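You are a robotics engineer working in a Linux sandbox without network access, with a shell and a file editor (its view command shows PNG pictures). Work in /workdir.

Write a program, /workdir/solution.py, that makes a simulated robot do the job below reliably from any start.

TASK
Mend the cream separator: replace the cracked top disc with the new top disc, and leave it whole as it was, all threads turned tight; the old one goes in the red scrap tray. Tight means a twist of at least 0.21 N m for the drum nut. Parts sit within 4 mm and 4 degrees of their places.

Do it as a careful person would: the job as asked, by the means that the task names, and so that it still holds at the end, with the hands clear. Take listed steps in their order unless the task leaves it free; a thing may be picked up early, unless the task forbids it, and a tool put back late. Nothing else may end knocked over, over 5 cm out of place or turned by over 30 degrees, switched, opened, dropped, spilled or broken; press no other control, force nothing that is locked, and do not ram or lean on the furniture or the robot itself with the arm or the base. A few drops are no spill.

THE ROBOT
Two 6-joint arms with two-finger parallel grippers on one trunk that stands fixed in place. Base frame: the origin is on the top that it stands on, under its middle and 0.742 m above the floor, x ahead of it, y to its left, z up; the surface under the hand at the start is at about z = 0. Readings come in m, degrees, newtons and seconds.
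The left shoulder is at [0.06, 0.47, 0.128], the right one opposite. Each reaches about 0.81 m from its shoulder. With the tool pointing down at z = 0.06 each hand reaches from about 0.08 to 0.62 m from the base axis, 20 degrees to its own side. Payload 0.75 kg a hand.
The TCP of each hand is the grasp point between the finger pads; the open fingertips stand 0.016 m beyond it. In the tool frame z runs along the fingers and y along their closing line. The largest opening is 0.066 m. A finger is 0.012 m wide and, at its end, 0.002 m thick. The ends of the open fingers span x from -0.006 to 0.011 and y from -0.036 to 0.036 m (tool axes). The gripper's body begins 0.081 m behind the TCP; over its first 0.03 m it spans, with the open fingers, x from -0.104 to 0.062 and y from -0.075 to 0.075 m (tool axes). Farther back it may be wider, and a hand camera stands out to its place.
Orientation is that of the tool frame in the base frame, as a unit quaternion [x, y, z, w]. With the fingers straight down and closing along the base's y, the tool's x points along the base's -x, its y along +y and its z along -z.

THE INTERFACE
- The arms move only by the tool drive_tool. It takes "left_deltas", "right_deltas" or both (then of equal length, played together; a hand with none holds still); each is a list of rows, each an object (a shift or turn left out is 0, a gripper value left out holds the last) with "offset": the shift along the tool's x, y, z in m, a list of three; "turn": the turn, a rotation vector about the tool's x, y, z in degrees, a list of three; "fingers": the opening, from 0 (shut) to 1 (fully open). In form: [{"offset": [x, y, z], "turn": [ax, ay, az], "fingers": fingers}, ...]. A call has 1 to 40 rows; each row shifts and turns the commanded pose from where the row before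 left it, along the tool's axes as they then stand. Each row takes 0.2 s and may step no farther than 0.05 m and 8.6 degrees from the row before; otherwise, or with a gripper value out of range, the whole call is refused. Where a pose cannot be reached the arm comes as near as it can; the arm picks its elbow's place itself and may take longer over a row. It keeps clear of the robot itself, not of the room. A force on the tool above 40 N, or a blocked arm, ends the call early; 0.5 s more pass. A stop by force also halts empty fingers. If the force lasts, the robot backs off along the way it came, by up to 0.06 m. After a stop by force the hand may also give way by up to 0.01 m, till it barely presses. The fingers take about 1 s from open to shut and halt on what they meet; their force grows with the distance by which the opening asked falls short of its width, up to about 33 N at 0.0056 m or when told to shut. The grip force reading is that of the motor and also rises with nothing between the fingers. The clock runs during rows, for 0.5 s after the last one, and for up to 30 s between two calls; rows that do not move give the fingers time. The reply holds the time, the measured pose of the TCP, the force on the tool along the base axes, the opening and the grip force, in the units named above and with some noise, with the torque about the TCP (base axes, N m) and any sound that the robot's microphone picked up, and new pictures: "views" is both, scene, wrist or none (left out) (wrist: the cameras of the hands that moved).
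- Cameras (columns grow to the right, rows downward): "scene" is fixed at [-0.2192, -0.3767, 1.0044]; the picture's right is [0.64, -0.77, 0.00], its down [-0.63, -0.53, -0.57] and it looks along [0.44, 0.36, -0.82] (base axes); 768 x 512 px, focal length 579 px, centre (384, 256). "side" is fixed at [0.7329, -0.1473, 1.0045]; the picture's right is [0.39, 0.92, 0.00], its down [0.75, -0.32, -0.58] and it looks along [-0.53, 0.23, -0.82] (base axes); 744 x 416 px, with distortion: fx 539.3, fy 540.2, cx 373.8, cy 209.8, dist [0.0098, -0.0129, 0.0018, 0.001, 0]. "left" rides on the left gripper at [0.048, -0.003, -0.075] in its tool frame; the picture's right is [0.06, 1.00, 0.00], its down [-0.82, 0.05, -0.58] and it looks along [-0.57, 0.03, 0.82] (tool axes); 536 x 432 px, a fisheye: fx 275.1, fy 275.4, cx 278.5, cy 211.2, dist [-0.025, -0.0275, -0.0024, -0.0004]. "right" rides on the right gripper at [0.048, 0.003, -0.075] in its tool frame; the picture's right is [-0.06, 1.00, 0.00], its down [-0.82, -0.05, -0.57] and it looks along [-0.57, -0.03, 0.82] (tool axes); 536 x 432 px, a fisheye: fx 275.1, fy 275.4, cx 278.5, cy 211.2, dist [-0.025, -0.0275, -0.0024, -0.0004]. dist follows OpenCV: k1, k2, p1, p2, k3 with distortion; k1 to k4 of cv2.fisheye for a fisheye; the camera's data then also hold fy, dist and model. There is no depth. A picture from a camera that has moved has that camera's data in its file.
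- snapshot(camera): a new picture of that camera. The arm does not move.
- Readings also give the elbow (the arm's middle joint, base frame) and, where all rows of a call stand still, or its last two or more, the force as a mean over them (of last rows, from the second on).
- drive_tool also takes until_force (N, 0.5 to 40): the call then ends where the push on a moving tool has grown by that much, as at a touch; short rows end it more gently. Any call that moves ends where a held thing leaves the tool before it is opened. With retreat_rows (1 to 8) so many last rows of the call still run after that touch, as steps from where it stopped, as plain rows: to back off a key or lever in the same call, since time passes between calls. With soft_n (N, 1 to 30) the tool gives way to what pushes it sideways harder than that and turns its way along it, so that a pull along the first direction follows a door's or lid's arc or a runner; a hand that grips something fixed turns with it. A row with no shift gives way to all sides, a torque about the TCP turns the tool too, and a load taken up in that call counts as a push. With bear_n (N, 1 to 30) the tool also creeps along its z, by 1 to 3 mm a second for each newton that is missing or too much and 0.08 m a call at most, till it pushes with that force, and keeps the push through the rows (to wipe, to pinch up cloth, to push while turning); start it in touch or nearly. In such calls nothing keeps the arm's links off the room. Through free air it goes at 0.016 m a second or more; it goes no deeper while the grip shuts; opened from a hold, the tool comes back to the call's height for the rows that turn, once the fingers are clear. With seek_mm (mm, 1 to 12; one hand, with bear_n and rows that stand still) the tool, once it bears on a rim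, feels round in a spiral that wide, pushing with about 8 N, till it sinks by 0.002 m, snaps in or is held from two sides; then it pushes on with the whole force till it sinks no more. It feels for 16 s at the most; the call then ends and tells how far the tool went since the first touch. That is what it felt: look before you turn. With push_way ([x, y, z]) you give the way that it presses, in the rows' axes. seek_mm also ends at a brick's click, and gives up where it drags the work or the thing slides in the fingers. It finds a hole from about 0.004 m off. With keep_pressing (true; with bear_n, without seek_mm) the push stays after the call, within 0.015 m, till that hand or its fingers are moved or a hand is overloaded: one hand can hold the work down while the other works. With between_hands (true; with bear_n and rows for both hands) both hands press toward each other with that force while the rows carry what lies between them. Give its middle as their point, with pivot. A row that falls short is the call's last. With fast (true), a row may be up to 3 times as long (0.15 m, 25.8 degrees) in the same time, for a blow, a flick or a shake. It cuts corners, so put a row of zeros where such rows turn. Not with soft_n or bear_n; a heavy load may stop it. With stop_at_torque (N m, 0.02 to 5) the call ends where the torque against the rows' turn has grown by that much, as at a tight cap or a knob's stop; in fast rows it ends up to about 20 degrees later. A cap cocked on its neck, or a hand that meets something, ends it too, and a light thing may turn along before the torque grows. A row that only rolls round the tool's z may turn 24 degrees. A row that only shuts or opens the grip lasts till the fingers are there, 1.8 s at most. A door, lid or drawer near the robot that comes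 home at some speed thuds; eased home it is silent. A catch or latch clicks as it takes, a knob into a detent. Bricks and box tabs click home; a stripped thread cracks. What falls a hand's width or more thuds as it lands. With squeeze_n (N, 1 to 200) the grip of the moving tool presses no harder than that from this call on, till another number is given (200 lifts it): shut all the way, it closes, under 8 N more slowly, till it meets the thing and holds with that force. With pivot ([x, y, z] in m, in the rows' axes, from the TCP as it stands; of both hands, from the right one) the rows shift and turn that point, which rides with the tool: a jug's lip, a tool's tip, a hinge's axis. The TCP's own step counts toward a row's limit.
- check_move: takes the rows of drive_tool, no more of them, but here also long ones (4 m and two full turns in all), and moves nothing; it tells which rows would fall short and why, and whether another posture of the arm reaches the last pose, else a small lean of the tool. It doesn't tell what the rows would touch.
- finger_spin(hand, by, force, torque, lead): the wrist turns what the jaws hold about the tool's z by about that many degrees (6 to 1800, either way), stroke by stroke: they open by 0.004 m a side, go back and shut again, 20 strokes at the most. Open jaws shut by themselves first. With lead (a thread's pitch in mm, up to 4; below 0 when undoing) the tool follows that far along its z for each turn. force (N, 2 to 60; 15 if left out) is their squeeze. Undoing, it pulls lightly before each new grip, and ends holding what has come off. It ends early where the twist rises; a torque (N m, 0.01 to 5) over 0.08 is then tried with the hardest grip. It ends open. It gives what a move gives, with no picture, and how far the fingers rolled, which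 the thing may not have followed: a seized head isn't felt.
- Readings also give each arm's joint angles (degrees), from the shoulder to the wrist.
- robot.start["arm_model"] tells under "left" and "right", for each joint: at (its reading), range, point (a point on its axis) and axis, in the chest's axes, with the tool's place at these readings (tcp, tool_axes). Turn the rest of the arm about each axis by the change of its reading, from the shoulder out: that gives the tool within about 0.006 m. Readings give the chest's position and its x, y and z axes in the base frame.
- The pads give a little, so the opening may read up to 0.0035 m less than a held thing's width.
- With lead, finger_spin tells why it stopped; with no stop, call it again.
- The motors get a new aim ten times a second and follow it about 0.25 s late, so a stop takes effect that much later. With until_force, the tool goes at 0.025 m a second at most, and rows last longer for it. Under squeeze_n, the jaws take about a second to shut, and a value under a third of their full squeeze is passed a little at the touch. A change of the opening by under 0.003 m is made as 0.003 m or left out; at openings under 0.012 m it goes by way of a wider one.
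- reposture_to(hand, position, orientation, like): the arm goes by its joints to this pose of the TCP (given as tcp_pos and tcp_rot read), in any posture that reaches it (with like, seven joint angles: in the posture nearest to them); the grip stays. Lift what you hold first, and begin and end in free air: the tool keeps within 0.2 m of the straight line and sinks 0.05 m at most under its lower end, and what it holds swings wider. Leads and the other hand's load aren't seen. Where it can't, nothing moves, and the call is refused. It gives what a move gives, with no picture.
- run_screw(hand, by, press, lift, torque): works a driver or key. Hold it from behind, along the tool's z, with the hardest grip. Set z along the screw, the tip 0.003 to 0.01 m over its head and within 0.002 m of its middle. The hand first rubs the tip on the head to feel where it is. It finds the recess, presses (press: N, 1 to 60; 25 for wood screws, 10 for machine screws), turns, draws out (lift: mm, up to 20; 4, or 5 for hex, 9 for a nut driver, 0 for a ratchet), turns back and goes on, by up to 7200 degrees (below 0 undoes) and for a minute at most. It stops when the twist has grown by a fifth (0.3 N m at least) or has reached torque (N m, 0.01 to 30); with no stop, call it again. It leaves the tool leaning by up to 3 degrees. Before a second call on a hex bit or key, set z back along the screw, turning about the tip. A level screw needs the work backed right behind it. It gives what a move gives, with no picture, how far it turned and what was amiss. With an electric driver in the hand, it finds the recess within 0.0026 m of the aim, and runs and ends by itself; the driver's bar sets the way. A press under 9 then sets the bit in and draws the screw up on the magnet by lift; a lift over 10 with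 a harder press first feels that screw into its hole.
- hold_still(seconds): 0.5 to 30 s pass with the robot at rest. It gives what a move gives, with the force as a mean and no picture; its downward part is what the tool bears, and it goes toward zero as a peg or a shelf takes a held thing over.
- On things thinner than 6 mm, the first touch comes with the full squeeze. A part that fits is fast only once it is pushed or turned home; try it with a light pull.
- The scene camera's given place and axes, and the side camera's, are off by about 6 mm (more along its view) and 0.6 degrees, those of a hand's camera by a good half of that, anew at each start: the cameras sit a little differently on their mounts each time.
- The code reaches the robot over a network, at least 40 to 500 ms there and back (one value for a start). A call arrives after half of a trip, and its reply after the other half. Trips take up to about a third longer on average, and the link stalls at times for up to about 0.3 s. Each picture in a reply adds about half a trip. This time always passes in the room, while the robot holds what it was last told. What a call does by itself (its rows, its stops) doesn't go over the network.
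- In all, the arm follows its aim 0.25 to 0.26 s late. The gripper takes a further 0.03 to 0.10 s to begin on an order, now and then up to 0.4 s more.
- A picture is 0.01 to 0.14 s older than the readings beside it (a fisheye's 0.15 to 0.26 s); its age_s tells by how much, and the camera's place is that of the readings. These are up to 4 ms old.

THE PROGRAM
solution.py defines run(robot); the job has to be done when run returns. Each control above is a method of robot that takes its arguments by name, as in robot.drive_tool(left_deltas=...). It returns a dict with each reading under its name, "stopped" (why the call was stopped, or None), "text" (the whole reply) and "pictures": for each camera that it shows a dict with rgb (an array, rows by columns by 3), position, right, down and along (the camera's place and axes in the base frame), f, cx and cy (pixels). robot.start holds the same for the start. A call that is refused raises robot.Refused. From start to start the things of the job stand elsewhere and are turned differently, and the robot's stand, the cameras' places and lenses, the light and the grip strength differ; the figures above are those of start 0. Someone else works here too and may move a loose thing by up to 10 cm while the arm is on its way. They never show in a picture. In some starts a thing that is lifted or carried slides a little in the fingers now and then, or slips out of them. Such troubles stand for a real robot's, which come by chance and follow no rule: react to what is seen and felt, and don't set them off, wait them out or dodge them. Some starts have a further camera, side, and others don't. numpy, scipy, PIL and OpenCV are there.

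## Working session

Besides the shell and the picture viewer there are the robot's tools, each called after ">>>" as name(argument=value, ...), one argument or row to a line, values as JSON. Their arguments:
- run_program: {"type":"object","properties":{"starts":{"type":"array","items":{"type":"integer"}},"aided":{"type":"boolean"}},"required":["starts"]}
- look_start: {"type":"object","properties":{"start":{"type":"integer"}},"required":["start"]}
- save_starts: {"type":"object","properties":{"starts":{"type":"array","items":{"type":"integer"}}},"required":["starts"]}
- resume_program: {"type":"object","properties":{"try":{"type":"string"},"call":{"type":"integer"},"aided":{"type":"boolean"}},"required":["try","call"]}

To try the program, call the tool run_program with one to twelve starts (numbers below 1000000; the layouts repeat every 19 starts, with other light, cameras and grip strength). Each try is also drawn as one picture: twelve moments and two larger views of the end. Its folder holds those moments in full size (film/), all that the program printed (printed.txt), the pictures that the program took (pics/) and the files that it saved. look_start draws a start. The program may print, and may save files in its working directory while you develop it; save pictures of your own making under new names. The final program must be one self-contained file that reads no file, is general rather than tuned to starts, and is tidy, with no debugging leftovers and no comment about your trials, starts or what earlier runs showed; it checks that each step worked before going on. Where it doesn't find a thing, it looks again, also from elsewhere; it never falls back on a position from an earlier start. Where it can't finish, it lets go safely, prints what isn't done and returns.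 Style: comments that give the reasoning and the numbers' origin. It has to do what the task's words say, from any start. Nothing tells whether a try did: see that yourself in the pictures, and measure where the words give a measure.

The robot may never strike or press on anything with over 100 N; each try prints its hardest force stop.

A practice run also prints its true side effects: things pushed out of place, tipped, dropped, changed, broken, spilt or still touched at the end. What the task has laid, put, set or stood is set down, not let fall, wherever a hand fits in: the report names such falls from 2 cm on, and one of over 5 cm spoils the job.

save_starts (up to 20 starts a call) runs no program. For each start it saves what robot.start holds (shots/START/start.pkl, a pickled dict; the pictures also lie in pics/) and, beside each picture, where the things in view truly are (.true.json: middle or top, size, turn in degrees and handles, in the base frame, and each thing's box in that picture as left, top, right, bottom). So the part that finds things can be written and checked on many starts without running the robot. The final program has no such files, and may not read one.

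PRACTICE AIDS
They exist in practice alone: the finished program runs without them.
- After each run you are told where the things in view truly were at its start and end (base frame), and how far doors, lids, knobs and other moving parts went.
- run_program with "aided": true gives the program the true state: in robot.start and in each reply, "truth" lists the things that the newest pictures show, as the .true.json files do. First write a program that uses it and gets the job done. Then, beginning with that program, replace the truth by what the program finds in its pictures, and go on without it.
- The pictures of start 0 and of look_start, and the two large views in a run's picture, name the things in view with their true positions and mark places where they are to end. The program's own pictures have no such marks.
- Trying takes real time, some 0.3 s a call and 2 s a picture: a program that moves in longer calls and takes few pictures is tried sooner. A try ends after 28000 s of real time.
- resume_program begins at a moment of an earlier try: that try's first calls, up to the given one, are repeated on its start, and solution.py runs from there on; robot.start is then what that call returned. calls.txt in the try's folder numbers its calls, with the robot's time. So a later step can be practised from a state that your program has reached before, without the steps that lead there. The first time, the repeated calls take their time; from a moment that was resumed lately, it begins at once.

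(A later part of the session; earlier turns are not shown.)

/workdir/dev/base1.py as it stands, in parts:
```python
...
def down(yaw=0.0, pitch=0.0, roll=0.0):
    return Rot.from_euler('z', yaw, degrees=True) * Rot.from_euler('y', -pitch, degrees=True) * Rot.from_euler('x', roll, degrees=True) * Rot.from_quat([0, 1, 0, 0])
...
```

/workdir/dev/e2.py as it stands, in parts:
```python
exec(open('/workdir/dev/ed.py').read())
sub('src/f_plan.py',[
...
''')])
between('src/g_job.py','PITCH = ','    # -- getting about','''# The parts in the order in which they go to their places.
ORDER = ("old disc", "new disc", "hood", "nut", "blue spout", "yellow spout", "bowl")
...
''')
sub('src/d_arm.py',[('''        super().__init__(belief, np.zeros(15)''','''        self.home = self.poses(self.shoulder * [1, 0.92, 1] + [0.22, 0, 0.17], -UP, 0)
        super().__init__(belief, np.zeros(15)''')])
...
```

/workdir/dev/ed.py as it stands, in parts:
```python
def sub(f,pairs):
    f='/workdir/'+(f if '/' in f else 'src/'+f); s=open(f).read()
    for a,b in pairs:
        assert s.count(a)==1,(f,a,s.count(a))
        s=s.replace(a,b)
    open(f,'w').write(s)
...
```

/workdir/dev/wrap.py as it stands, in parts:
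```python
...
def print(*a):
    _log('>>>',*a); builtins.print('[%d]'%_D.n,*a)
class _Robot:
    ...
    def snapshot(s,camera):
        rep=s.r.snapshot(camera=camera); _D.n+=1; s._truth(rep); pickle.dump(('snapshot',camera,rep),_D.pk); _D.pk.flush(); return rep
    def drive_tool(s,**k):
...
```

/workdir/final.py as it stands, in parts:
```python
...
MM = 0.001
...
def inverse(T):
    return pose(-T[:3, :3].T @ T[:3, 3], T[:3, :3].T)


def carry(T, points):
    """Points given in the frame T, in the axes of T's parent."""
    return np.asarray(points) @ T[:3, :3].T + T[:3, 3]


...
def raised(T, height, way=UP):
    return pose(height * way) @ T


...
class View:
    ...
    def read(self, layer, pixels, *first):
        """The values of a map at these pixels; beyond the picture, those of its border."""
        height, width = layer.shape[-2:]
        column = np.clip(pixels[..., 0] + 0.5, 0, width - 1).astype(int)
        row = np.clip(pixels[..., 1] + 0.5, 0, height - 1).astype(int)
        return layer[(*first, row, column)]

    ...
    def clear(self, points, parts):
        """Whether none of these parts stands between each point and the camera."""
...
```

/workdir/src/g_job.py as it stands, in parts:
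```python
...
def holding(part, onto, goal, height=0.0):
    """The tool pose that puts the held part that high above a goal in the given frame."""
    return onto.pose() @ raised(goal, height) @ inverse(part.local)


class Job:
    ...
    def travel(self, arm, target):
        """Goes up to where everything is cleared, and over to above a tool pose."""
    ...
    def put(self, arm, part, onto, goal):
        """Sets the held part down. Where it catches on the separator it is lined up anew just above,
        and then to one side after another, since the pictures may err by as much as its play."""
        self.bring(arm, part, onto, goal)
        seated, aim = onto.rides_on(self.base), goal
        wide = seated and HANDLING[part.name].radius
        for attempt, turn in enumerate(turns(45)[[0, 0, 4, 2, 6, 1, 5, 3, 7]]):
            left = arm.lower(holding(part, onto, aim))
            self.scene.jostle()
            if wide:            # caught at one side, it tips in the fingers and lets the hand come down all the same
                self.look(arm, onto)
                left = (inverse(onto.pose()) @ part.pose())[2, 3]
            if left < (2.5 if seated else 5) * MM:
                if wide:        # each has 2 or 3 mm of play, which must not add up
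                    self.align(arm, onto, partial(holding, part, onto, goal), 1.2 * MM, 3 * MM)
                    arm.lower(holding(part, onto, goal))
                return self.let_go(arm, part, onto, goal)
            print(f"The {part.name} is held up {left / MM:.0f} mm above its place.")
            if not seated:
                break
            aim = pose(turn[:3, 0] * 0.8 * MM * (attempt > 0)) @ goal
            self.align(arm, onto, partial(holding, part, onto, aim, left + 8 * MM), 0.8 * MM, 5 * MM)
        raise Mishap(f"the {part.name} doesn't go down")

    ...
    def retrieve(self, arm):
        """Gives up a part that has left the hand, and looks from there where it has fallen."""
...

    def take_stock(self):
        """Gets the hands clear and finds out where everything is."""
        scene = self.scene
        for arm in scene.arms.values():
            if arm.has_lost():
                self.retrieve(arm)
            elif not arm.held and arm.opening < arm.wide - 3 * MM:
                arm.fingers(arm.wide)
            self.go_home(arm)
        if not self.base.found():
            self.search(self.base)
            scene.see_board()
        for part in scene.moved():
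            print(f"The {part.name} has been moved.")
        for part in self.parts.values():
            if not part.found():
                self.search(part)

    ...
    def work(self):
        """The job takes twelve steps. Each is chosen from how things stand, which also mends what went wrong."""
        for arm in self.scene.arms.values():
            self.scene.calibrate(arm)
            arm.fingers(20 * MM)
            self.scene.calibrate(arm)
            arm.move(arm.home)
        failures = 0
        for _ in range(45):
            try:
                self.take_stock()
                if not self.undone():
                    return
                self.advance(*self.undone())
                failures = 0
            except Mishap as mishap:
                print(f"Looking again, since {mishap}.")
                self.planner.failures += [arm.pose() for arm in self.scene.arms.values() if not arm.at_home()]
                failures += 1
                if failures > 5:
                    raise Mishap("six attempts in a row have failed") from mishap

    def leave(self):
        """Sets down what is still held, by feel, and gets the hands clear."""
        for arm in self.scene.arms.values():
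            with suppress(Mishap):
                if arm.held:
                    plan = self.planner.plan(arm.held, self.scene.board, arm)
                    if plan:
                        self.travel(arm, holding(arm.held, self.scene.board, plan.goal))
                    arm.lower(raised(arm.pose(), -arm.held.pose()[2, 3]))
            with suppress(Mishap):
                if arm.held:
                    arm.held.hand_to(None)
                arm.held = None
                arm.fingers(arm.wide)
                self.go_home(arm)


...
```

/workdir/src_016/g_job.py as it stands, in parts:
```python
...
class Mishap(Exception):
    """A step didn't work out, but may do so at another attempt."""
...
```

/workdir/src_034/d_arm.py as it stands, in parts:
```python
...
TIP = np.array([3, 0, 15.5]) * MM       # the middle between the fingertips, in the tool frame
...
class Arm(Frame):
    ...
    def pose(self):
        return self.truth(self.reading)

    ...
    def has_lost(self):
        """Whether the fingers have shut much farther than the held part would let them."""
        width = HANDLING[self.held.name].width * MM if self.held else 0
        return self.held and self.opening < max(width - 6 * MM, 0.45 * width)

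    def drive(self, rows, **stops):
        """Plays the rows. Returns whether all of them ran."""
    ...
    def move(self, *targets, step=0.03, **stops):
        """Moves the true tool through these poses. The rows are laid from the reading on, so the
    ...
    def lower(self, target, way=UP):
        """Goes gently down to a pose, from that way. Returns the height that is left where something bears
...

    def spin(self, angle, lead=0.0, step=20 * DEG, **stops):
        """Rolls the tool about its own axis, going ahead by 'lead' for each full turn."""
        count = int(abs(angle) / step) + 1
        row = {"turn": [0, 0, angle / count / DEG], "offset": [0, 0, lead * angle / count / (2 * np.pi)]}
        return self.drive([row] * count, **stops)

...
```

```bash
cd /workdir && cat dev/wrap.py; cat build.sh
```

```text
# =================================================================== development wrapper
import os, pickle, sys, time, traceback, builtins
np.set_printoptions(precision=2, suppress=True, linewidth=200)
_NAMES={'separator board':'board','separator base':'base','cracked top disc':'old disc','new top disc':'new disc','drum hood':'hood','drum nut':'nut','skim milk spout':'blue spout','cream spout':'yellow spout','milk bowl':'bowl','red scrap tray':'tray'}
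class _D: n=0; f=None; job=None; last=None; true={}; clock=0; pic=0; depth=0; drop=None; drops=0; near=None
def _log(*a): _D.f.write(' '.join(str(x) for x in a)+'\n'); _D.f.flush()
def print(*a):
    _log('>>>',*a); builtins.print('[%d]'%_D.n,*a)
class _Robot:
    def __init__(s,r): s.r=r; s.start=r.start; s.Refused=r.Refused
    def _truth(s,rep):
        for t in rep.get('truth',[]):
            if t['name'] in _NAMES and 'centre' in t: _D.true[_NAMES[t['name']]]=(t,_D.n)
    def snapshot(s,camera):
        rep=s.r.snapshot(camera=camera); _D.n+=1; s._truth(rep); pickle.dump(('snapshot',camera,rep),_D.pk); _D.pk.flush(); return rep
    def drive_tool(s,**k):
        side='left' if 'left_deltas' in k else 'right'; rows=k[side+'_deltas']
        if _DROP<0 and _D.job and _D.drops<2 and len(k)==2 and len(rows)>5 and _D.near and _D.job.scene.arms[side].held:
            a=_D.job.scene.arms[side]; T=a.pose(); b=_D.job.base.pose()[:2,3]; d0=np.linalg.norm(a.held.pose()[:2,3]-b)
            for i,r in enumerate(rows[:-1]):
                T=T@pose(r.get('offset',(0,0,0)),np.array(r.get('turn',(0,0,0)))*DEG)
                if (np.linalg.norm((T@a.held.local)[:2,3]-b)-_D.near)*(d0-_D.near)<0:
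                    _D.near=None; _D.drop=i; _D.drops+=1; break
        if _D.drop is not None and _D.job.scene.arms[side].held and len(k)==2 and 'fingers' not in rows[0]:
            if _D.drop<len(rows):
                n=_D.drop; _D.drop=None; a=_D.job.scene.arms[side]; print('DROP',a.held.name,n,'of',len(rows))
                s._drive(**{side+'_deltas':rows[:n]+[dict(rows[n],fingers=min(1,(a.opening+0.01)/0.066))],'views':'none'})
                rep=s._drive(**{side+'_deltas':[{'fingers':0},{}],'views':'none'}); return rep
            _D.drop-=len(rows)
        return s._drive(**k)
    def _drive(s,**k):
        rep=s.r.drive_tool(**k); _D.n+=1; side='left' if 'left_deltas' in k else 'right'; rows=k[side+'_deltas']; _D.clock=rep['clock']
        pickle.dump(('drive',k,rep),_D.pk); _D.pk.flush()
        d=np.sum([r.get('offset',[0,0,0]) for r in rows],0)*1000; t=np.sum([r.get('turn',[0,0,0]) for r in rows],0)
        extra=[l for l in rep['text'].split('\n') if l.strip() and not l.startswith(('stops so far','clock','left_','right_','chest','right joints','left joints'))]
        _log('    %d %.0fs'%(_D.n,rep['clock']),side[0],len(rows),'d',d.round(1),t.round(1),{a:b for a,b in k.items() if 'deltas' not in a and a!='views'} or '',rows[0].get('fingers',''),'->',(np.array(rep[side+'_tcp_pos'])*1000).round(1),'F',rep[side+'_wrist_force'],'T',rep[side+'_wrist_torque'],'op %.1f'%(rep[side+'_opening']*1000),rep[side+'_grasp_force'],'j',rep[side+'_joint angles'][-1],(rep['stopped'] or '')[:110],[e for e in extra if not e.startswith('stopped')] or '')
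        return rep
def _draw(view,parts,text):
    S=1.5; im=cv2.resize(view.rgb,None,fx=S,fy=S,interpolation=cv2.INTER_CUBIC)
    m=cv2.resize(view.open,im.shape[1::-1],interpolation=cv2.INTER_NEAREST); cs,_=cv2.findContours(m,cv2.RETR_LIST,cv2.CHAIN_APPROX_SIMPLE); cv2.drawContours(im,cs,-1,(0,90,255),1)
    o=Outline(view,parts); px=o.pixels[o.open]
    if len(px):
        off,g=view.snap(px,o.normals[o.open],1.0)
        for (u,v),k in zip(px,g):
            x,y=int(round((u+.5)*S-1)),int(round((v+.5)*S-1)); im[max(y,0):y+2,max(x,0):x+2]=(0,255,0) if k>0.4 else (255,0,255)
    if view.fisheye: im=im[::-1,::-1].copy()
    cv2.putText(im,text,(3,18),0,0.6,(0,0,0),4); cv2.putText(im,text,(3,18),0,0.6,(0,255,255),1)
    os.makedirs('ov',exist_ok=True); cv2.imwrite('ov/%04d_%s.jpg'%(_D.n,text.split()[1]),im[:,:,::-1])
def _wrap(cls,name,after=None,say=False):
    f=getattr(cls,name)
    def g(self,*a,**k):
        if say: _log('  '*_D.depth+'== %d %s'%(_D.n,name),*[getattr(x,'name',getattr(x,'side',x if isinstance(x,str) else '')) for x in a])
        r=None; _D.depth+=say
        try: r=f(self,*a,**k); return r
        finally:
            _D.depth-=say
            if after: after(self,r,*a,**k)
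    setattr(cls,name,g)
def _tp(t):
    n=_NAMES[t['name']]; c=np.array(t['centre']); yaw=t['yaw']*DEG
    if 'spout' in n: c=c-0.026*np.array([np.cos(yaw),np.sin(yaw),0])
    return c,t['size'][2]
def _state(p):
    T=p.pose(); s='%s %s tilt %.1f yaw %.1f'%(p.name,(T[:3,3]/MM).round(1),np.degrees(np.arccos(min(T[2,2],1))),np.degrees(np.arctan2(T[1,0],T[0,0])))
    if p.name in _D.true and _D.true[p.name][1]>=_D.n-1:
        t=_D.true[p.name][0]; c,h=_tp(t); s+=' [err %s tilt %s yaw %s]'%(((carry(T,[0,0,h/2])-c)/MM).round(0),t['tilt'],t['yaw'])
    return s
def _afit(self,r,*a,**k): _D.last=(_D.last or [])+['%.0f/%.2f/n%.0f/z%.1f'%(self.score,self.match(),self.shown.sum(),np.linalg.norm(self.z))]
_wrap(Fit,'search',_afit)
def _afollow(self,r,view,part,*a,**k):
    pipe=len(a)>1
    if r or any(not x.startswith('-inf') for x in _D.last or []): _log('      see','hand' if view.fisheye else 'fixed',r,' '.join(_D.last or []),'PIPE' if pipe else '',_state(part), ('rel %s %s'%((part.local[:3,3]/MM).round(1),(turn_of(part.local)/DEG).round(1)) if part.parent is not None and not isinstance(part.parent,Arm) else ''), 'seat %.1f'%(heading_of(self.seats[part.name].pose())/DEG) if pipe else '')
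    _D.last=None; _D.view=view
_wrap(Scene,'follow',_afollow)
def _amiss(self,r,part,views):
    _log('      missing',r,' '.join(_D.last or []),_state(part)); _D.last=None
_wrap(Scene,'missing',_amiss)
def _afind(self,r,part,views,*a,**k):
    _log('      FIND',getattr(a[0],'__name__',''),r,' '.join(_D.last or []),_state(part)); _D.last=None
_wrap(Scene,'find',_afind)
def _aviews(self,r,*a,**k): _D.views=r
_wrap(Scene,'fixed_views',_aviews)
def _found(s): return [p for p in s.belief.parts if p.found()]
def _asurvey(self,r,*a,**k):
    for v,n in zip(_D.views,self.fixed): _draw(v,_found(self),'%d %s'%(_D.n,n))
_wrap(Scene,'moved',_asurvey)
def _alook(self,r,arm,aim=None,*a,**k):
    _draw(_D.view,_found(self.scene),'%d %s'%(_D.n,arm.side))
    if isinstance(aim,Part) and aim.parent is not None: _log('        ',_state(aim))
    if arm.held and aim is not None:
        d=inverse(aim.pose())@arm.held.pose(); _log('         held rel aim',(d[:3,3]/MM).round(1),(turn_of(d)/DEG).round(1))
_wrap(Job,'look',_alook)
def _anear(self,r,target,within,height,point):
    if sys._getframe(2).f_code.co_name=='align':
        _log('         miss',((carry(target,point)-carry(self.pose(),point))/MM).round(1),'%.1f deg'%(np.linalg.norm(turn_of(inverse(self.pose())@target))/DEG),r)
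_wrap(Arm,'near',_anear)
_wrap(Arm,'lower',lambda self,r,*a,**k:_log('         lower left %.1f'%((r or 0)/MM)))
for _n in [n for n in vars(Job) if not n.startswith('_') and n not in ('look','rolled','nut_height','in_place','undone','on_thread') and callable(vars(Job)[n])]: _wrap(Job,_n,say=True)
_wrap(Job,'stroke',lambda self,r,arm,*a,**k:_log('         NUT %.1f'%(self.nut_height()/MM),r,'%.2f'%arm.twist))
_wrap(Job,'tighten',lambda self,r,arm,*a,**k:_log('         TWIST',r))
_wrap(Job,'take_stock',lambda self,r,*a,**k:_log('         STOCK',[p.name for p in self.undone()][:1],' | '.join('%s %s %s'%(p.name,(p.local[:3,3]/MM).round(1),(turn_of(p.local)/DEG).round(1)) for p in self.scene.family(self.base)[1:])))
_wrap(Job,'comes_off',lambda self,r,arm,*a,**k:_log('         PULL %.1f'%(self.nut_height()/MM),r))
def _atake(self,r,arm,part):
    if _DROP in (2,3): return
    if _DROP<0:
        _D.job=self; _D.near=_D.dice.uniform(0.02,0.12)*(1 if HANDLING[part.name].radius else 0.7) if _D.dice.random()<-_DROP*(1 if HANDLING[part.name].radius else 0.4) and sys._getframe(3).f_code.co_name!='comes_off' else None; return
    _D.job=self; _D.drop=int(_D.dice.integers(6,30)) if _D.dice.random()<_DROP and _D.drops<3 and sys._getframe(3).f_code.co_name!='comes_off' else None; _D.drops+=_D.drop is not None
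_wrap(Job,'take_up',_atake)
_wrap(Scene,'pipe_contrast',lambda self,r,view,spout:r is not None and r.max()>0.3 and _log('      PIPE TURN',spout.name,3*r.argmax(),'%.2f'%r.max()))
_fetch=Job.fetch; _D.tumbled=set()
def _tumble(self,part,onto):
    if _DROP in (2,3) and part.name in ('nut','hood','new disc')[:3 if _DROP==2 else 1] and part.parent is None and self.scene.stands(part) and part not in _D.tumbled:
        _D.tumbled.add(part); pl=self.planner; G,_=pl.grips(part)
        G=G[-G[:,2,2]<np.cos((27 if part.name=='nut' else 41)*DEG)]; spots,c=pl.spots(part); b=self.scene.board.pose()
        spots=spots[c<0.5] if (c<0.5).any() else spots
        spots=spots[_D.dice.permutation(len(spots))[:150]]@pose(turn=_D.dice.uniform(0,1)*UP); drop=_D.dice.uniform(0.001,0.025)*(part.name!='nut')+0.002+0.012*(part.name=='nut'); opts=[]
        for arm in self.scene.arms.values():
            ok=np.isfinite(e:=pl.effort(arm,part,part.pose()[None],G,pl.around(part,part))[0])
            for g,e0 in zip(G[ok],e[ok]):
                t=-unit(g[:3,2]*[1,1,0]); tip=pose((RADIUS[part.name]+drop)*UP,(90 if part.name=='nut' else 92)*DEG*np.cross(t,UP))
                e1=pl.effort(arm,part,b@spots,(tip@g)[None],pl.around(part,self.scene.board))[:,0]+e0+_D.dice.uniform(0,3,len(spots))
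                opts.append((e1.min(),arm,g,spots[e1.argmin()]@tip))
        best=min(opts,key=lambda o:o[0]) if opts else (np.inf,)
        if np.isfinite(best[0]):
            _,arm,g,goal=best; self.pick(arm,part,g); T=lambda h=0:holding(part,self.scene.board,goal,h)
            self.travel(arm,T()); self.look(arm,self.scene.board); arm.move(T(0.03)); self.align(arm,self.scene.board,lambda:T(0.012),0.004,0.005); arm.lower(T())
            print('DROP',part.name,'on its side from %.0f mm'%(drop/MM)); arm.held=None; arm.fingers(arm.wide); arm.move(lifted(arm.pose(),0.2)); arm.held=part; arm.fingers(0)
        else: print('no tumble for',part.name)
    return _fetch(self,part,onto)
Job.fetch=_tumble
def _alocate(self,r,part,views):
    t=_D.true.get(part.name); print('LOCATE',part.name,len(views),'%.0f'%r,(carry(part.pose(),HEIGHT[part.name]/2*UP)/MM).round(0),'tilt %.0f'%(tilt_of(part.pose())/DEG),'true',t and (t[0]['centre'],t[0]['tilt'],_D.n-t[1])) if part.fell_at is not None else 0
_wrap(Scene,'locate',_alocate)
_run=run
def run(robot):
    _D.dice=np.random.default_rng(int(robot.start['pictures']['scene']['rgb'].sum()))
    if _D.dice.random()<_NOSIDE: robot.start['pictures'].pop('side',None); builtins.print('NO SIDE')
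    _D.f=open('log.txt','w'); _D.pk=open('log.pkl','wb'); pickle.dump(('start',None,robot.start),_D.pk); t=time.time(); c=time.process_time()
    try: _run(_Robot(robot))
    except Exception:
        _log(traceback.format_exc()); builtins.print('[%d]'%_D.n,''.join(traceback.format_exc().splitlines(True)[-3:]))
    builtins.print('calls',_D.n,'clock',_D.clock,'real %.0f cpu %.0f'%(time.time()-t,time.process_time()-c))
#!/bin/sh
# build.sh [final | DROP NOSIDE]
cd /workdir; cat src/*.py > final.py
if [ "$1" = final ]; then cp final.py solution.py; else cat final.py dev/wrap.py > solution.py; printf "_DROP=${1:-0}\n_NOSIDE=${2:-0}\n" >> solution.py; fi
python -c "import ast;ast.parse(open('solution.py').read())"; wc -l final.py
```

```bash
cd /workdir && sed -n 860,935p runs/034_start610004/log.txt | sed -E 's/ T \[[^]]*\]//; s/  +/ /g' | cut -c1-200
```

```text
 == 310 sight left 
 see hand True 20/0.72/n115/z1.9 base [352.7 47.2 12.1] tilt 0.1 yaw 0.0 [err [-2. 2. 0.] tilt 0 yaw -90.0] 
 held rel aim [ 0.5 -0.6 59.9] [ 0.3 0.1 14.5]
 miss [-0.5 0.6 -0.7] 0.6 deg True
 311 502s l 8 d [ 6.8 -1.1 10.9] [-0.1 -0.3 -0.4] {'until_force': 10} -> [351.1 38.3 190.9] F [3.3, -3.3, 0.0] op 25.0 33.2 j -7.1 
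 312 504s l 6 d [ 4.1 -0.2 7.5] [0.4 0.2 0.2] {'until_force': 10} -> [350.1 38. 188.8] F [1.6, -2.8, 0.5] op 25.0 33.6 j -7.8 
 313 506s l 5 d [2.9 0.9 5.8] [ 0. 0.4 -0.3] {'until_force': 10} -> [350.7 39.1 184.8] F [-0.1, -1.0, 1.5] op 25.0 34.0 j -7.9 
 314 507s l 3 d [0.4 0.1 2.5] [-0.1 0.3 0. ] {'until_force': 10} -> [351.5 39.7 184.5] F [-0.7, 0.1, 0.1] op 25.0 33.1 j -7.4 
 315 508s l 3 d [ 0.1 -0.8 2.2] [0.2 0.4 0.3] {'until_force': 10} -> [350.6 39.6 181.9] F [-1.2, 2.0, 0.0] op 25.0 32.6 j -8.0 
 lower left -0.5
 == 315 align left 
 316 509s l 2 d [-1.1 0.2 -0. ] [-0.1 -0.3 0. ] -> [350.9 38.9 180.9] F [-1.1, 2.2, -1.4] op 25.0 32.6 j -8.0 
 see hand True 29/0.74/n222/z0.5 new disc [352.8 47.5 139.4] tilt 0.4 yaw 14.7 [err [-1. 2. 1.] tilt 1 yaw 33.0] 
 == 317 sight left 
 see hand True 23/0.72/n138/z1.2 base [353.1 47.1 12.1] tilt 0.1 yaw 0.0 [err [-2. 2. 0.] tilt 0 yaw -90.0] 
 held rel aim [-0.8 0.4 37.5] [ 0.2 0.2 14.7]
 miss [ 0.8 -0.4 2.5] 0.4 deg True
 318 513s l 16 d [13.1 -1.7 26.3] [-0.1 -0.2 -0. ] {'until_force': 10} -> [351.8 37.9 163.7] F [-0.8, 0.9, -1.2] op 25.0 32.6 j -8.0 stopped in row 15 (left hand): the force on the tool changed by as 
 lower left 20.2
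>>> The new disc is held up 20 mm above its place.
 == 318 align left 
 319 514s l 2 d [-3.3 0.6 -7.2] [ 0. 0.1 -0.2] -> [351.6 39.6 166.6] F [-0.4, 0.8, -1.5] op 25.0 33.3 j -7.5 
 320 515s l 2 d [-3.4 -0.1 -4. ] [ 0.2 -0.7 0.2] -> [351.1 37.6 170.5] F [-1.7, 0.7, -1.5] op 25.0 32.8 j -8.3 
 321 516s l 2 d [ 0.1 1.1 -0. ] [-0.3 0. 0. ] -> [352.5 38.1 170.9] F [-0.5, -0.3, -0.8] op 25.0 32.9 j -7.9 
 322 518s l 2 d [ 0.3 -0.4 -0. ] [ 0.1 0.1 -0. ] -> [352.6 38.1 171.2] F [0.7, -1.3, -0.1] op 25.0 33.1 j -7.8 
 323 518s l 2 d [ 0.4 -0.5 -0. ] [ 0.1 0.1 -0. ] -> [352.5 38. 171.4] F [0.5, -0.7, -0.8] op 25.0 32.7 j -7.8 
 324 520s l 2 d [ 0.4 -0.3 -0. ] [ 0.1 0.1 -0. ] -> [352.4 37.9 171.6] F [0.5, -1.5, -1.3] op 25.0 32.6 j -7.8 
 325 521s l 2 d [ 0.5 -0.2 -0. ] [ 0.1 0.1 -0. ] -> [351.8 37.9 171.5] F [-0.5, 0.6, -1.1] op 25.0 33.1 j -7.7 
 see hand True 28/0.73/n222/z0.5 new disc [353.2 46.6 130. ] tilt 0.6 yaw 14.9 [err [-2. 2. 1.] tilt 1 yaw 33.0] 
 == 326 sight left 
 see hand True 23/0.71/n147/z0.7 base [353. 47.1 12.1] tilt 0.1 yaw 0.0 [err [-2. 2. 0.] tilt 0 yaw -90.0] 
 held rel aim [-0. -0.5 28.1] [ 0.3 0.3 14.9]
 miss [0. 0.5 0. ] 0.5 deg True
 327 524s l 12 d [ 9.9 -1.4 17.4] [-0.1 -0.4 0.1] {'until_force': 10} -> [351.1 38.4 162.9] F [-0.7, 1.7, 0.0] op 25.0 33.4 j -8.4 stopped in row 12 (left hand): the force on the tool changed by as mu
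 lower left 19.4
>>> The new disc is held up 19 mm above its place.
 == 327 align left 
 328 525s l 2 d [-4.3 1.6 -6.8] [-0.3 -0. -0.4] -> [351.8 38.7 165.8] F [-1.5, 0.9, -1.8] op 25.0 33.6 j -8.0 
 329 526s l 2 d [-2.9 0.7 -4.3] [-0.1 -0.1 -0.1] -> [352.6 37.8 170.9] F [-0.7, 1.6, -2.6] op 25.0 32.9 j -8.0 
 see hand True 27/0.72/n221/z0.4 new disc [354.3 46.2 129.7] tilt 0.2 yaw 14.9 [err [-2. 2. 1.] tilt 1 yaw 33.0] 
 == 330 sight left 
 see hand True 24/0.72/n146/z0.8 base [353.2 46.9 12.1] tilt 0.1 yaw 0.0 [err [-2. 2. 0.] tilt 0 yaw -90.0] 
 held rel aim [ 0.8 -0.7 27.4] [ 0.1 -0. 14.9]
 miss [ 0. 0.7 -0.1] 0.2 deg True
 331 530s l 11 d [ 9.7 -1. 16.8] [ 0.1 -0.1 -0. ] {'until_force': 10} -> [351.6 38.1 163.5] F [-1.9, 1.9, -0.8] op 25.0 33.1 j -7.9 stopped in row 11 (left hand): the force on the tool changed by as m
 lower left 19.6
>>> The new disc is held up 20 mm above its place.
 == 331 align left 
 332 531s l 2 d [-3.4 0. -7.2] [ 0.1 0.3 -0.1] -> [350.9 38.8 168.2] F [0.2, 0.6, -1.6] op 25.0 32.7 j -7.9 
 333 532s l 2 d [-0.5 -0.1 -0. ] [ 0. -0.1 -0. ] -> [351.1 38.6 168.5] F [-0.7, 1.4, -1.1] op 25.0 32.6 j -7.9 
 see hand True 28/0.73/n222/z0.4 new disc [352.9 47. 126.7] tilt 0.5 yaw 14.8 [err [-2. 2. 0.] tilt 1 yaw 34.0] 
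 == 334 sight left 
 see hand True 25/0.72/n157/z0.9 base [353.3 46.7 12.1] tilt 0.1 yaw 0.0 [err [-2. 2. 0.] tilt 0 yaw -90.0] 
 held rel aim [-0.6 0.2 24.9] [ 0.2 0.4 14.9]
 miss [-0.2 -0.2 2.7] 0.4 deg True
 335 535s l 10 d [ 7.9 -1.8 14.7] [-0.2 -0.3 0.1] {'until_force': 10} -> [351.5 37.9 164.1] F [-0.9, 1.9, -0.3] op 25.0 32.9 j -7.7 stopped in row 10 (left hand): the force on the tool changed by as m
 lower left 20.4
>>> The new disc is held up 20 mm above its place.
 == 335 align left 
 336 536s l 2 d [-3.1 1.2 -7.3] [-0.1 0.4 0.1] -> [351.5 38.5 168.9] F [-0.6, 2.1, -1.8] op 25.0 33.3 j -7.8 
 see hand True 29/0.75/n219/z0.2 new disc [353.4 46.6 127.3] tilt 0.2 yaw 15.0 [err [-1. 3. 1.] tilt 1 yaw 34.0] 
 == 337 sight left 
 see hand True 25/0.72/n152/z0.6 base [353.2 46.8 12.1] tilt 0.1 yaw 0.0 [err [-2. 2. 0.] tilt 0 yaw -90.0] 
 held rel aim [ 0.1 -0.2 25.4] [ 0. 0.1 15. ]
 miss [-0. 1. 3.] 0.1 deg False
 338 538s l 2 d [0.7 0.4 0. ] [-0.1 0.2 0. ] -> [351.7 38.4 169.3] F [-0.6, 1.5, -1.4] op 25.0 33.3 j -7.8 
 339 539s l 2 d [ 0.4 0.3 -0. ] [-0.1 0.1 0. ] -> [351.7 38.4 169.4] F [-0.4, -1.0, -1.0] op 25.0 32.8 j -7.8 
 340 540s l 2 d [ 0.4 0.3 -0. ] [-0.1 0.1 0. ] -> [351. 39.3 168.8] F [-1.0, 1.3, -1.7] op 25.0 32.7 j -7.8 
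 341 541s l 2 d [-0.7 0.4 -0. ] [-0.1 -0.2 0. ] -> [351.7 39.4 169. ] F [-0.9, 0.1, -0.1] op 25.0 32.3 j -7.8 
 342 542s l 2 d [-0.5 -0.3 -0. ] [ 0.1 -0.2 -0. ] -> [351.9 39.4 169.2] F [-0.3, 1.4, -1.7] op 25.0 32.7 j -7.8 
 343 543s l 2 d [-0.4 -0.4 -0. ] [ 0.1 -0.1 -0. ] -> [351.9 39.2 169.6] F [-1.1, 0.6, -0.2] op 25.0 33.1 j -7.8 
 see hand True 29/0.74/n219/z0.1 new disc [354. 47.6 128.4] tilt 0.4 yaw 14.9 [err [-2. 3. 1.] tilt 1 yaw 34.0] 
 == 344 sight left 
 see hand True 25/0.72/n152/z0.6 base [353.3 46.8 12.1] tilt 0.1 yaw 0.0 [err [-2. 2. 0.] tilt 0 yaw -90.0] 
 held rel aim [ 0.5 0.8 26.2] [ 0.3 0. 14.9]
 miss [-0.5 0. 2.2] 0.3 deg True
```

```bash
cd /workdir && cp solution.py /tmp/solution_dev.py && cat > solution.py <<'EOF'
import numpy as np
from scipy.spatial.transform import Rotation
def show(r):
    print(r['clock'], r['left_tcp_pos'], r['left_wrist_force'], r['left_opening'], r.get('stopped'))
    print([l for l in r['text'].split('\n') if l.strip() and not l.startswith(('stops so far','clock','left_','right_','chest'))])
def disc(robot):
    r=robot.snapshot(camera='left')
    print([(t['name'],t['centre'],t['tilt']) for t in r.get('truth',[]) if 'new top' in t['name'] or 'base' in t['name']])
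def run(robot):
    s=robot.start; print(s['left_tcp_pos']); disc(robot)
    R=Rotation.from_quat(s['left_tcp_rot']).as_matrix()
    way=(R.T@[0,0,-1]).tolist()
    r=robot.drive_tool(left_deltas=[{},{}],bear_n=6,seek_mm=3,push_way=way,views='none'); show(r); disc(robot)
    r=robot.drive_tool(left_deltas=[{},{}],views='none'); show(r); disc(robot)
EOF
```

```text
(no output)
```

>>> resume_program(
  try="034_start610004",
  call=318,
  aided=true,
)

```text
start 610004: the program ran to its end; ended at 522 s after 5 calls; force stops 0; side effects: cs disc is still touched; picture: runs/035_start610004/film.png
truly, at the start (base frame, m): new top disc middle [0.235, -0.095, 0.029], turned 18.0 degrees; skim milk spout middle [0.346, 0.069, 0.102], turned 110.0 degrees; cream spout middle [0.346, 0.021, 0.139], turned -110.0 degrees; milk bowl middle [0.355, 0.045, 0.193], turned -90.0 degrees; scrap top [0.27, -0.25, 0.016], turned -90.0 degrees; red scrap tray middle [0.27, -0.25, 0.026], turned -90.0 degrees; separator leaflet middle [0.631, 0.27, 0.133], turned -91.0 degrees
truly, at the end (base frame, m): new top disc middle [0.356, 0.044, 0.119], turned 34.0 degrees; drum hood middle [0.247, 0.128, 0.033], turned -90.0 degrees; skim milk spout middle [0.254, 0.281, 0.032], turned 120.0 degrees; cream spout middle [0.416, -0.267, 0.036], turned -118.0 degrees; milk bowl middle [0.424, 0.341, 0.05], turned -30.0 degrees; drum nut middle [0.399, 0.189, 0.018], turned 59.0 degrees; cracked top disc middle [0.268, -0.249, 0.033], turned -122.0 degrees; scrap top [0.27, -0.25, 0.016], turned -90.0 degrees; separator base middle [0.355, 0.045, 0.084], turned -90.0 degrees; separator board middle [0.355, 0.045, 0.006], turned -90.0 degrees; red scrap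 tray middle [0.27, -0.25, 0.026], turned -90.0 degrees; separator leaflet middle [0.631, 0.27, 0.133], turned -91.0 degrees
[0.3519, 0.0377, 0.1636]
[('new top disc', [0.356, 0.044, 0.138], 1), ('separator base', [0.355, 0.045, 0.084], 0)]
520.2 [0.3512, 0.0377, 0.1443] [-1.6, 1.3, 4.9] 0.025 stopped in row 2 (left hand): it sank and bears again, or is held from two sides; the commanded pose is now the measured one
["left joints allow a turn about the tool's z of: [160.0, -180.0]", 'the left tool went since the first touch: [-0.0007, 0.0009, -0.0198]', 'stopped in row 2 (left hand): it sank and bears again, or is held from two sides; the commanded pose is now the measured one']
[('new top disc', [0.356, 0.044, 0.119], 0), ('separator base', [0.355, 0.045, 0.084], 0)]
521.4 [0.3512, 0.0377, 0.1443] [-0.8, 1.7, 3.6] 0.025 None
["left joints allow a turn about the tool's z of: [160.0, -180.0]"]
[('new top disc', [0.356, 0.044, 0.119], 0), ('separator base', [0.355, 0.045, 0.084], 0)]
```

```bash
cd /workdir && cat runs/034_start610012/printed.txt | head; n=$(grep -n "doesn't sit" runs/034_start610012/log.txt | head -1 | cut -d: -f1); sed -n $((n-32)),$((n+3))p runs/034_start610012/log.txt | sed -E 's/ T \[[^]]*\]//; s/  +/ /g' | cut -c1-190
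```

```text
[426] Looking again, since the nut doesn't sit on the spindle.
[672] The separator is mended.
calls 672 clock 1122.6 real 2177 cpu 153
 miss [-0.9 -1.8 -0.3] 1.5 deg False
 408 682s l 2 d [2.1 0.7 0.3] [-0.8 -1.1 -0.5] -> [351.5 38.6 194.9] F [-2.9, 5.0, -1.8] op 26.8 33.5 j 146.3 
 409 684s l 7 d [ 2.9 -0.5 10.2] [-0.6 -1.2 0. ] {'until_force': 10} -> [351.7 34.3 184.9] F [-2.6, 5.1, -2.9] op 26.8 32.9 j 146.9 
 410 685s l 2 d [-1.2 -0.6 -0. ] [ 0.2 -0.3 0. ] -> [351.9 34.6 185. ] F [-2.3, 4.0, -2.2] op 26.8 32.8 j 146.9 
 411 686s l 2 d [-0.9 -0.3 -0. ] [ 0.1 -0.3 0. ] -> [353.3 36.3 184.3] F [-3.2, 4.4, -2.4] op 26.8 32.9 j 146.7 
 412 688s l 2 d [ 0.8 1. -0. ] [-0.3 0.2 -0. ] -> [352.8 35.9 184.4] F [-1.8, 3.1, -1.8] op 26.8 32.9 j 146.8 
 see hand True 26/0.82/n110/z0.4 nut [354.3 46.1 165. ] tilt 0.4 yaw 79.9 [err [-3. 0. -0.] tilt 1 yaw -153.0] 
 == 413 sight left 
 see hand True 52/0.76/n300/z1.2 base [353. 46. 11.9] tilt 0.1 yaw -0.1 [err [-2. 1. -0.] tilt 0 yaw -90.0] 
 held rel aim [ 1.3 0.1 21.3] [ 0.3 -0.4 80.2]
 miss [-1.3 -0.1 -2.3] 0.6 deg False
 414 690s l 2 d [0.1 1.2 0. ] [-0.3 0. -0. ] -> [350.5 35. 184.9] F [-2.2, 3.1, -2.1] op 26.8 32.9 j 146.8 
 415 691s l 2 d [-0.4 -2. -0. ] [ 0.6 -0.1 0. ] -> [351.4 34.8 185. ] F [-2.8, 3.6, -1.2] op 26.8 32.9 j 146.8 
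 416 692s l 2 d [-0.6 -1. -0. ] [ 0.3 -0.2 0. ] -> [353.7 35.6 185. ] F [-0.8, 0.0, -0.7] op 26.8 32.9 j 146.9 
 417 693s l 2 d [ 0.2 1.3 -0. ] [-0.4 0. -0. ] -> [353.5 35.5 184.9] F [-0.3, 1.4, -1.7] op 26.8 32.3 j 146.7 
 418 694s l 2 d [0.1 1.1 0. ] [-0.3 0. -0. ] -> [352.2 36.5 185.3] F [-2.8, 5.0, -2.1] op 26.8 33.1 j 146.8 
 419 695s l 2 d [ 1.1 -0.2 -0. ] [ 0.1 0.3 -0. ] -> [352.1 33.3 185.1] F [0.0, -1.0, 0.7] op 26.8 33.3 j 146.8 
 420 696s l 2 d [-2.1 -0.3 -0. ] [ 0.1 -0.6 0. ] -> [351.6 35.8 183.8] F [-2.0, 4.8, -2.5] op 26.8 33.0 j 146.8 
 421 698s l 2 d [ 0.4 -0.8 -0. ] [0.2 0.1 0. ] -> [351.8 35.7 183.9] F [-0.5, 1.7, -1.0] op 26.8 33.1 j 146.8 
 see hand True 27/0.83/n109/z0.3 nut [353. 45.7 164.6] tilt 1.0 yaw 80.0 [err [-3. 1. -0.] tilt 1 yaw -153.0] 
 == 422 sight left 
 see hand True 52/0.77/n296/z1.4 base [353.1 45.8 11.9] tilt 0.1 yaw -0.1 [err [-2. 1. -0.] tilt 0 yaw -90.0] 
 held rel aim [-0.2 0.1 20.8] [ 1.2 -0. 80.2]
 miss [ 0.2 -0.1 -1.8] 1.2 deg True
 423 700s l 4 d [-0. 0.1 5.7] [0.7 0.9 0.3] {'until_force': 10} -> [353.7 34.7 175. ] F [3.2, -4.3, 5.9] op 26.8 33.4 j 146.5 
 424 701s l 3 d [-0.4 1.3 2.9] [0.1 0.3 0.1] {'until_force': 10} -> [353.6 34.8 175.2] F [3.0, -4.3, 6.9] op 26.8 33.0 j 146.5 
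 425 702s l 3 d [0. 0.1 3. ] [-0. 0. -0.] {'until_force': 10} -> [353.4 35. 175.3] F [3.2, -5.1, 9.0] op 26.8 33.1 j 146.5 
 lower left 3.0
 see hand True 28/0.85/n110/z0.6 nut [355. 45. 156.] tilt 1.7 yaw 79.5 [err [-3. 0. 0.] tilt 1 yaw -153.0] 
 == 426 sight left 
 see hand True 55/0.79/n283/z1.0 base [352.9 45.8 11.9] tilt 0.1 yaw -0.1 [err [-2. 1. -0.] tilt 0 yaw -90.0] 
 held rel aim [ 2.5 -0.9 12.2] [-1.7 -0.4 79.7]
>>> Looking again, since the nut doesn't sit on the spindle.
 == 426 take_stock
 == 426 go_home left
 == 426 travel left 
```

```bash
cd /workdir && cat > /tmp/e1.py <<'EOF'
exec(open('/workdir/dev/ed.py').read())
sub('src/d_arm.py',[('''    def spin(self, angle,''','''    def seek(self):
        """Feels round for the hole under a light push, and follows it down. Returns how far the hand has sunk."""
        before = self.reading[2, 3]
        self.drive([{}, {}], bear_n=6, seek_mm=3, push_way=(-self.reading[2, :3]).tolist())
        return before - self.reading[2, 3]

    def spin(self, angle,''')])
sub('src/g_job.py',[('''                left = (inverse(onto.pose()) @ part.pose())[2, 3]
''','''                left = (inverse(onto.pose()) @ part.pose())[2, 3]
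            elif seated and left > 2.5 * MM:        # caught on the spindle's tip or shoulder
                left -= arm.seek()
'''),
('''    def take_stock(self):
        """Gets the hands clear and finds out where everything is."""
        scene = self.scene
        for arm in scene.arms.values():
            if arm.has_lost():
                self.retrieve(arm)
''','''    def shed(self, arm):
        """Sets the held part down by feel, however it may hang in the fingers, and on a free spot if there is one."""
        plan = self.planner.plan(arm.held, self.scene.board, arm)
        if plan:
            self.travel(arm, holding(arm.held, self.scene.board, plan.goal))
            arm.move(holding(arm.held, self.scene.board, plan.goal, 40 * MM))
        arm.lower(raised(arm.pose(), -carry(arm.pose(), TIP)[2]))
        self.retrieve(arm)

    def take_stock(self, afresh):
        """Gets the hands clear, and empty for a fresh start, and finds out where everything is."""
        scene = self.scene
        for arm in scene.arms.values():
            if arm.has_lost():
                self.retrieve(arm)
            elif arm.held and afresh:
                self.shed(arm)
'''),
('''                self.take_stock()
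''','''                self.take_stock(afresh=failures >= 3)
'''),
('''                if failures > 5:
                    raise Mishap("six attempts in a row have failed") from mishap
''','''                if failures >= 8:
                    raise Mishap("eight attempts in a row have failed") from mishap
'''),
('''        """Sets down what is still held, by feel, and gets the hands clear."""
        for arm in self.scene.arms.values():
            with suppress(Mishap):
                if arm.held:
                    plan = self.planner.plan(arm.held, self.scene.board, arm)
                    if plan:
                        self.travel(arm, holding(arm.held, self.scene.board, plan.goal))
                    arm.lower(raised(arm.pose(), -arm.held.pose()[2, 3]))
''','''        """Sets down what is still held, and gets the hands clear."""
        for arm in self.scene.arms.values():
            with suppress(Mishap):
                if arm.held:
                    self.shed(arm)
'''),
])
EOF
python /tmp/e1.py && cat dev/ed.py && ./build.sh 0 0.3; grep -n "LOCATE\|Looking\|Giving" runs/034_start610006/printed.txt | cut -c1-200
```

```text
def sub(f,pairs):
    f='/workdir/'+(f if '/' in f else 'src/'+f); s=open(f).read()
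    for a,b in pairs:
        assert s.count(a)==1,(f,a,s.count(a))
        s=s.replace(a,b)
    open(f,'w').write(s)
def between(f,a,b,new):
    f='/workdir/'+(f if '/' in f else 'src/'+f); s=open(f).read(); i=s.index(a); j=s.index(b,i) if b else len(s)
    open(f,'w').write(s[:i]+new+s[j:])
1844 final.py
1:[201] Looking again, since the nut has slipped out of the fingers.
2:[207] LOCATE nut 3 17 [362. -64. 161.] tilt 9 true ([0.362, -0.06, 0.158], 38, 0)
3:[228] Looking again, since the right hand doesn't get to its place.
4:[248] Looking again, since the nut doesn't show in the hand.
5:[253] Looking again, since the nut doesn't show in the hand.
6:[258] Looking again, since the nut doesn't show in the hand.
7:[263] Looking again, since the nut doesn't show in the hand.
8:[263] Giving up, since six attempts in a row have failed.
```

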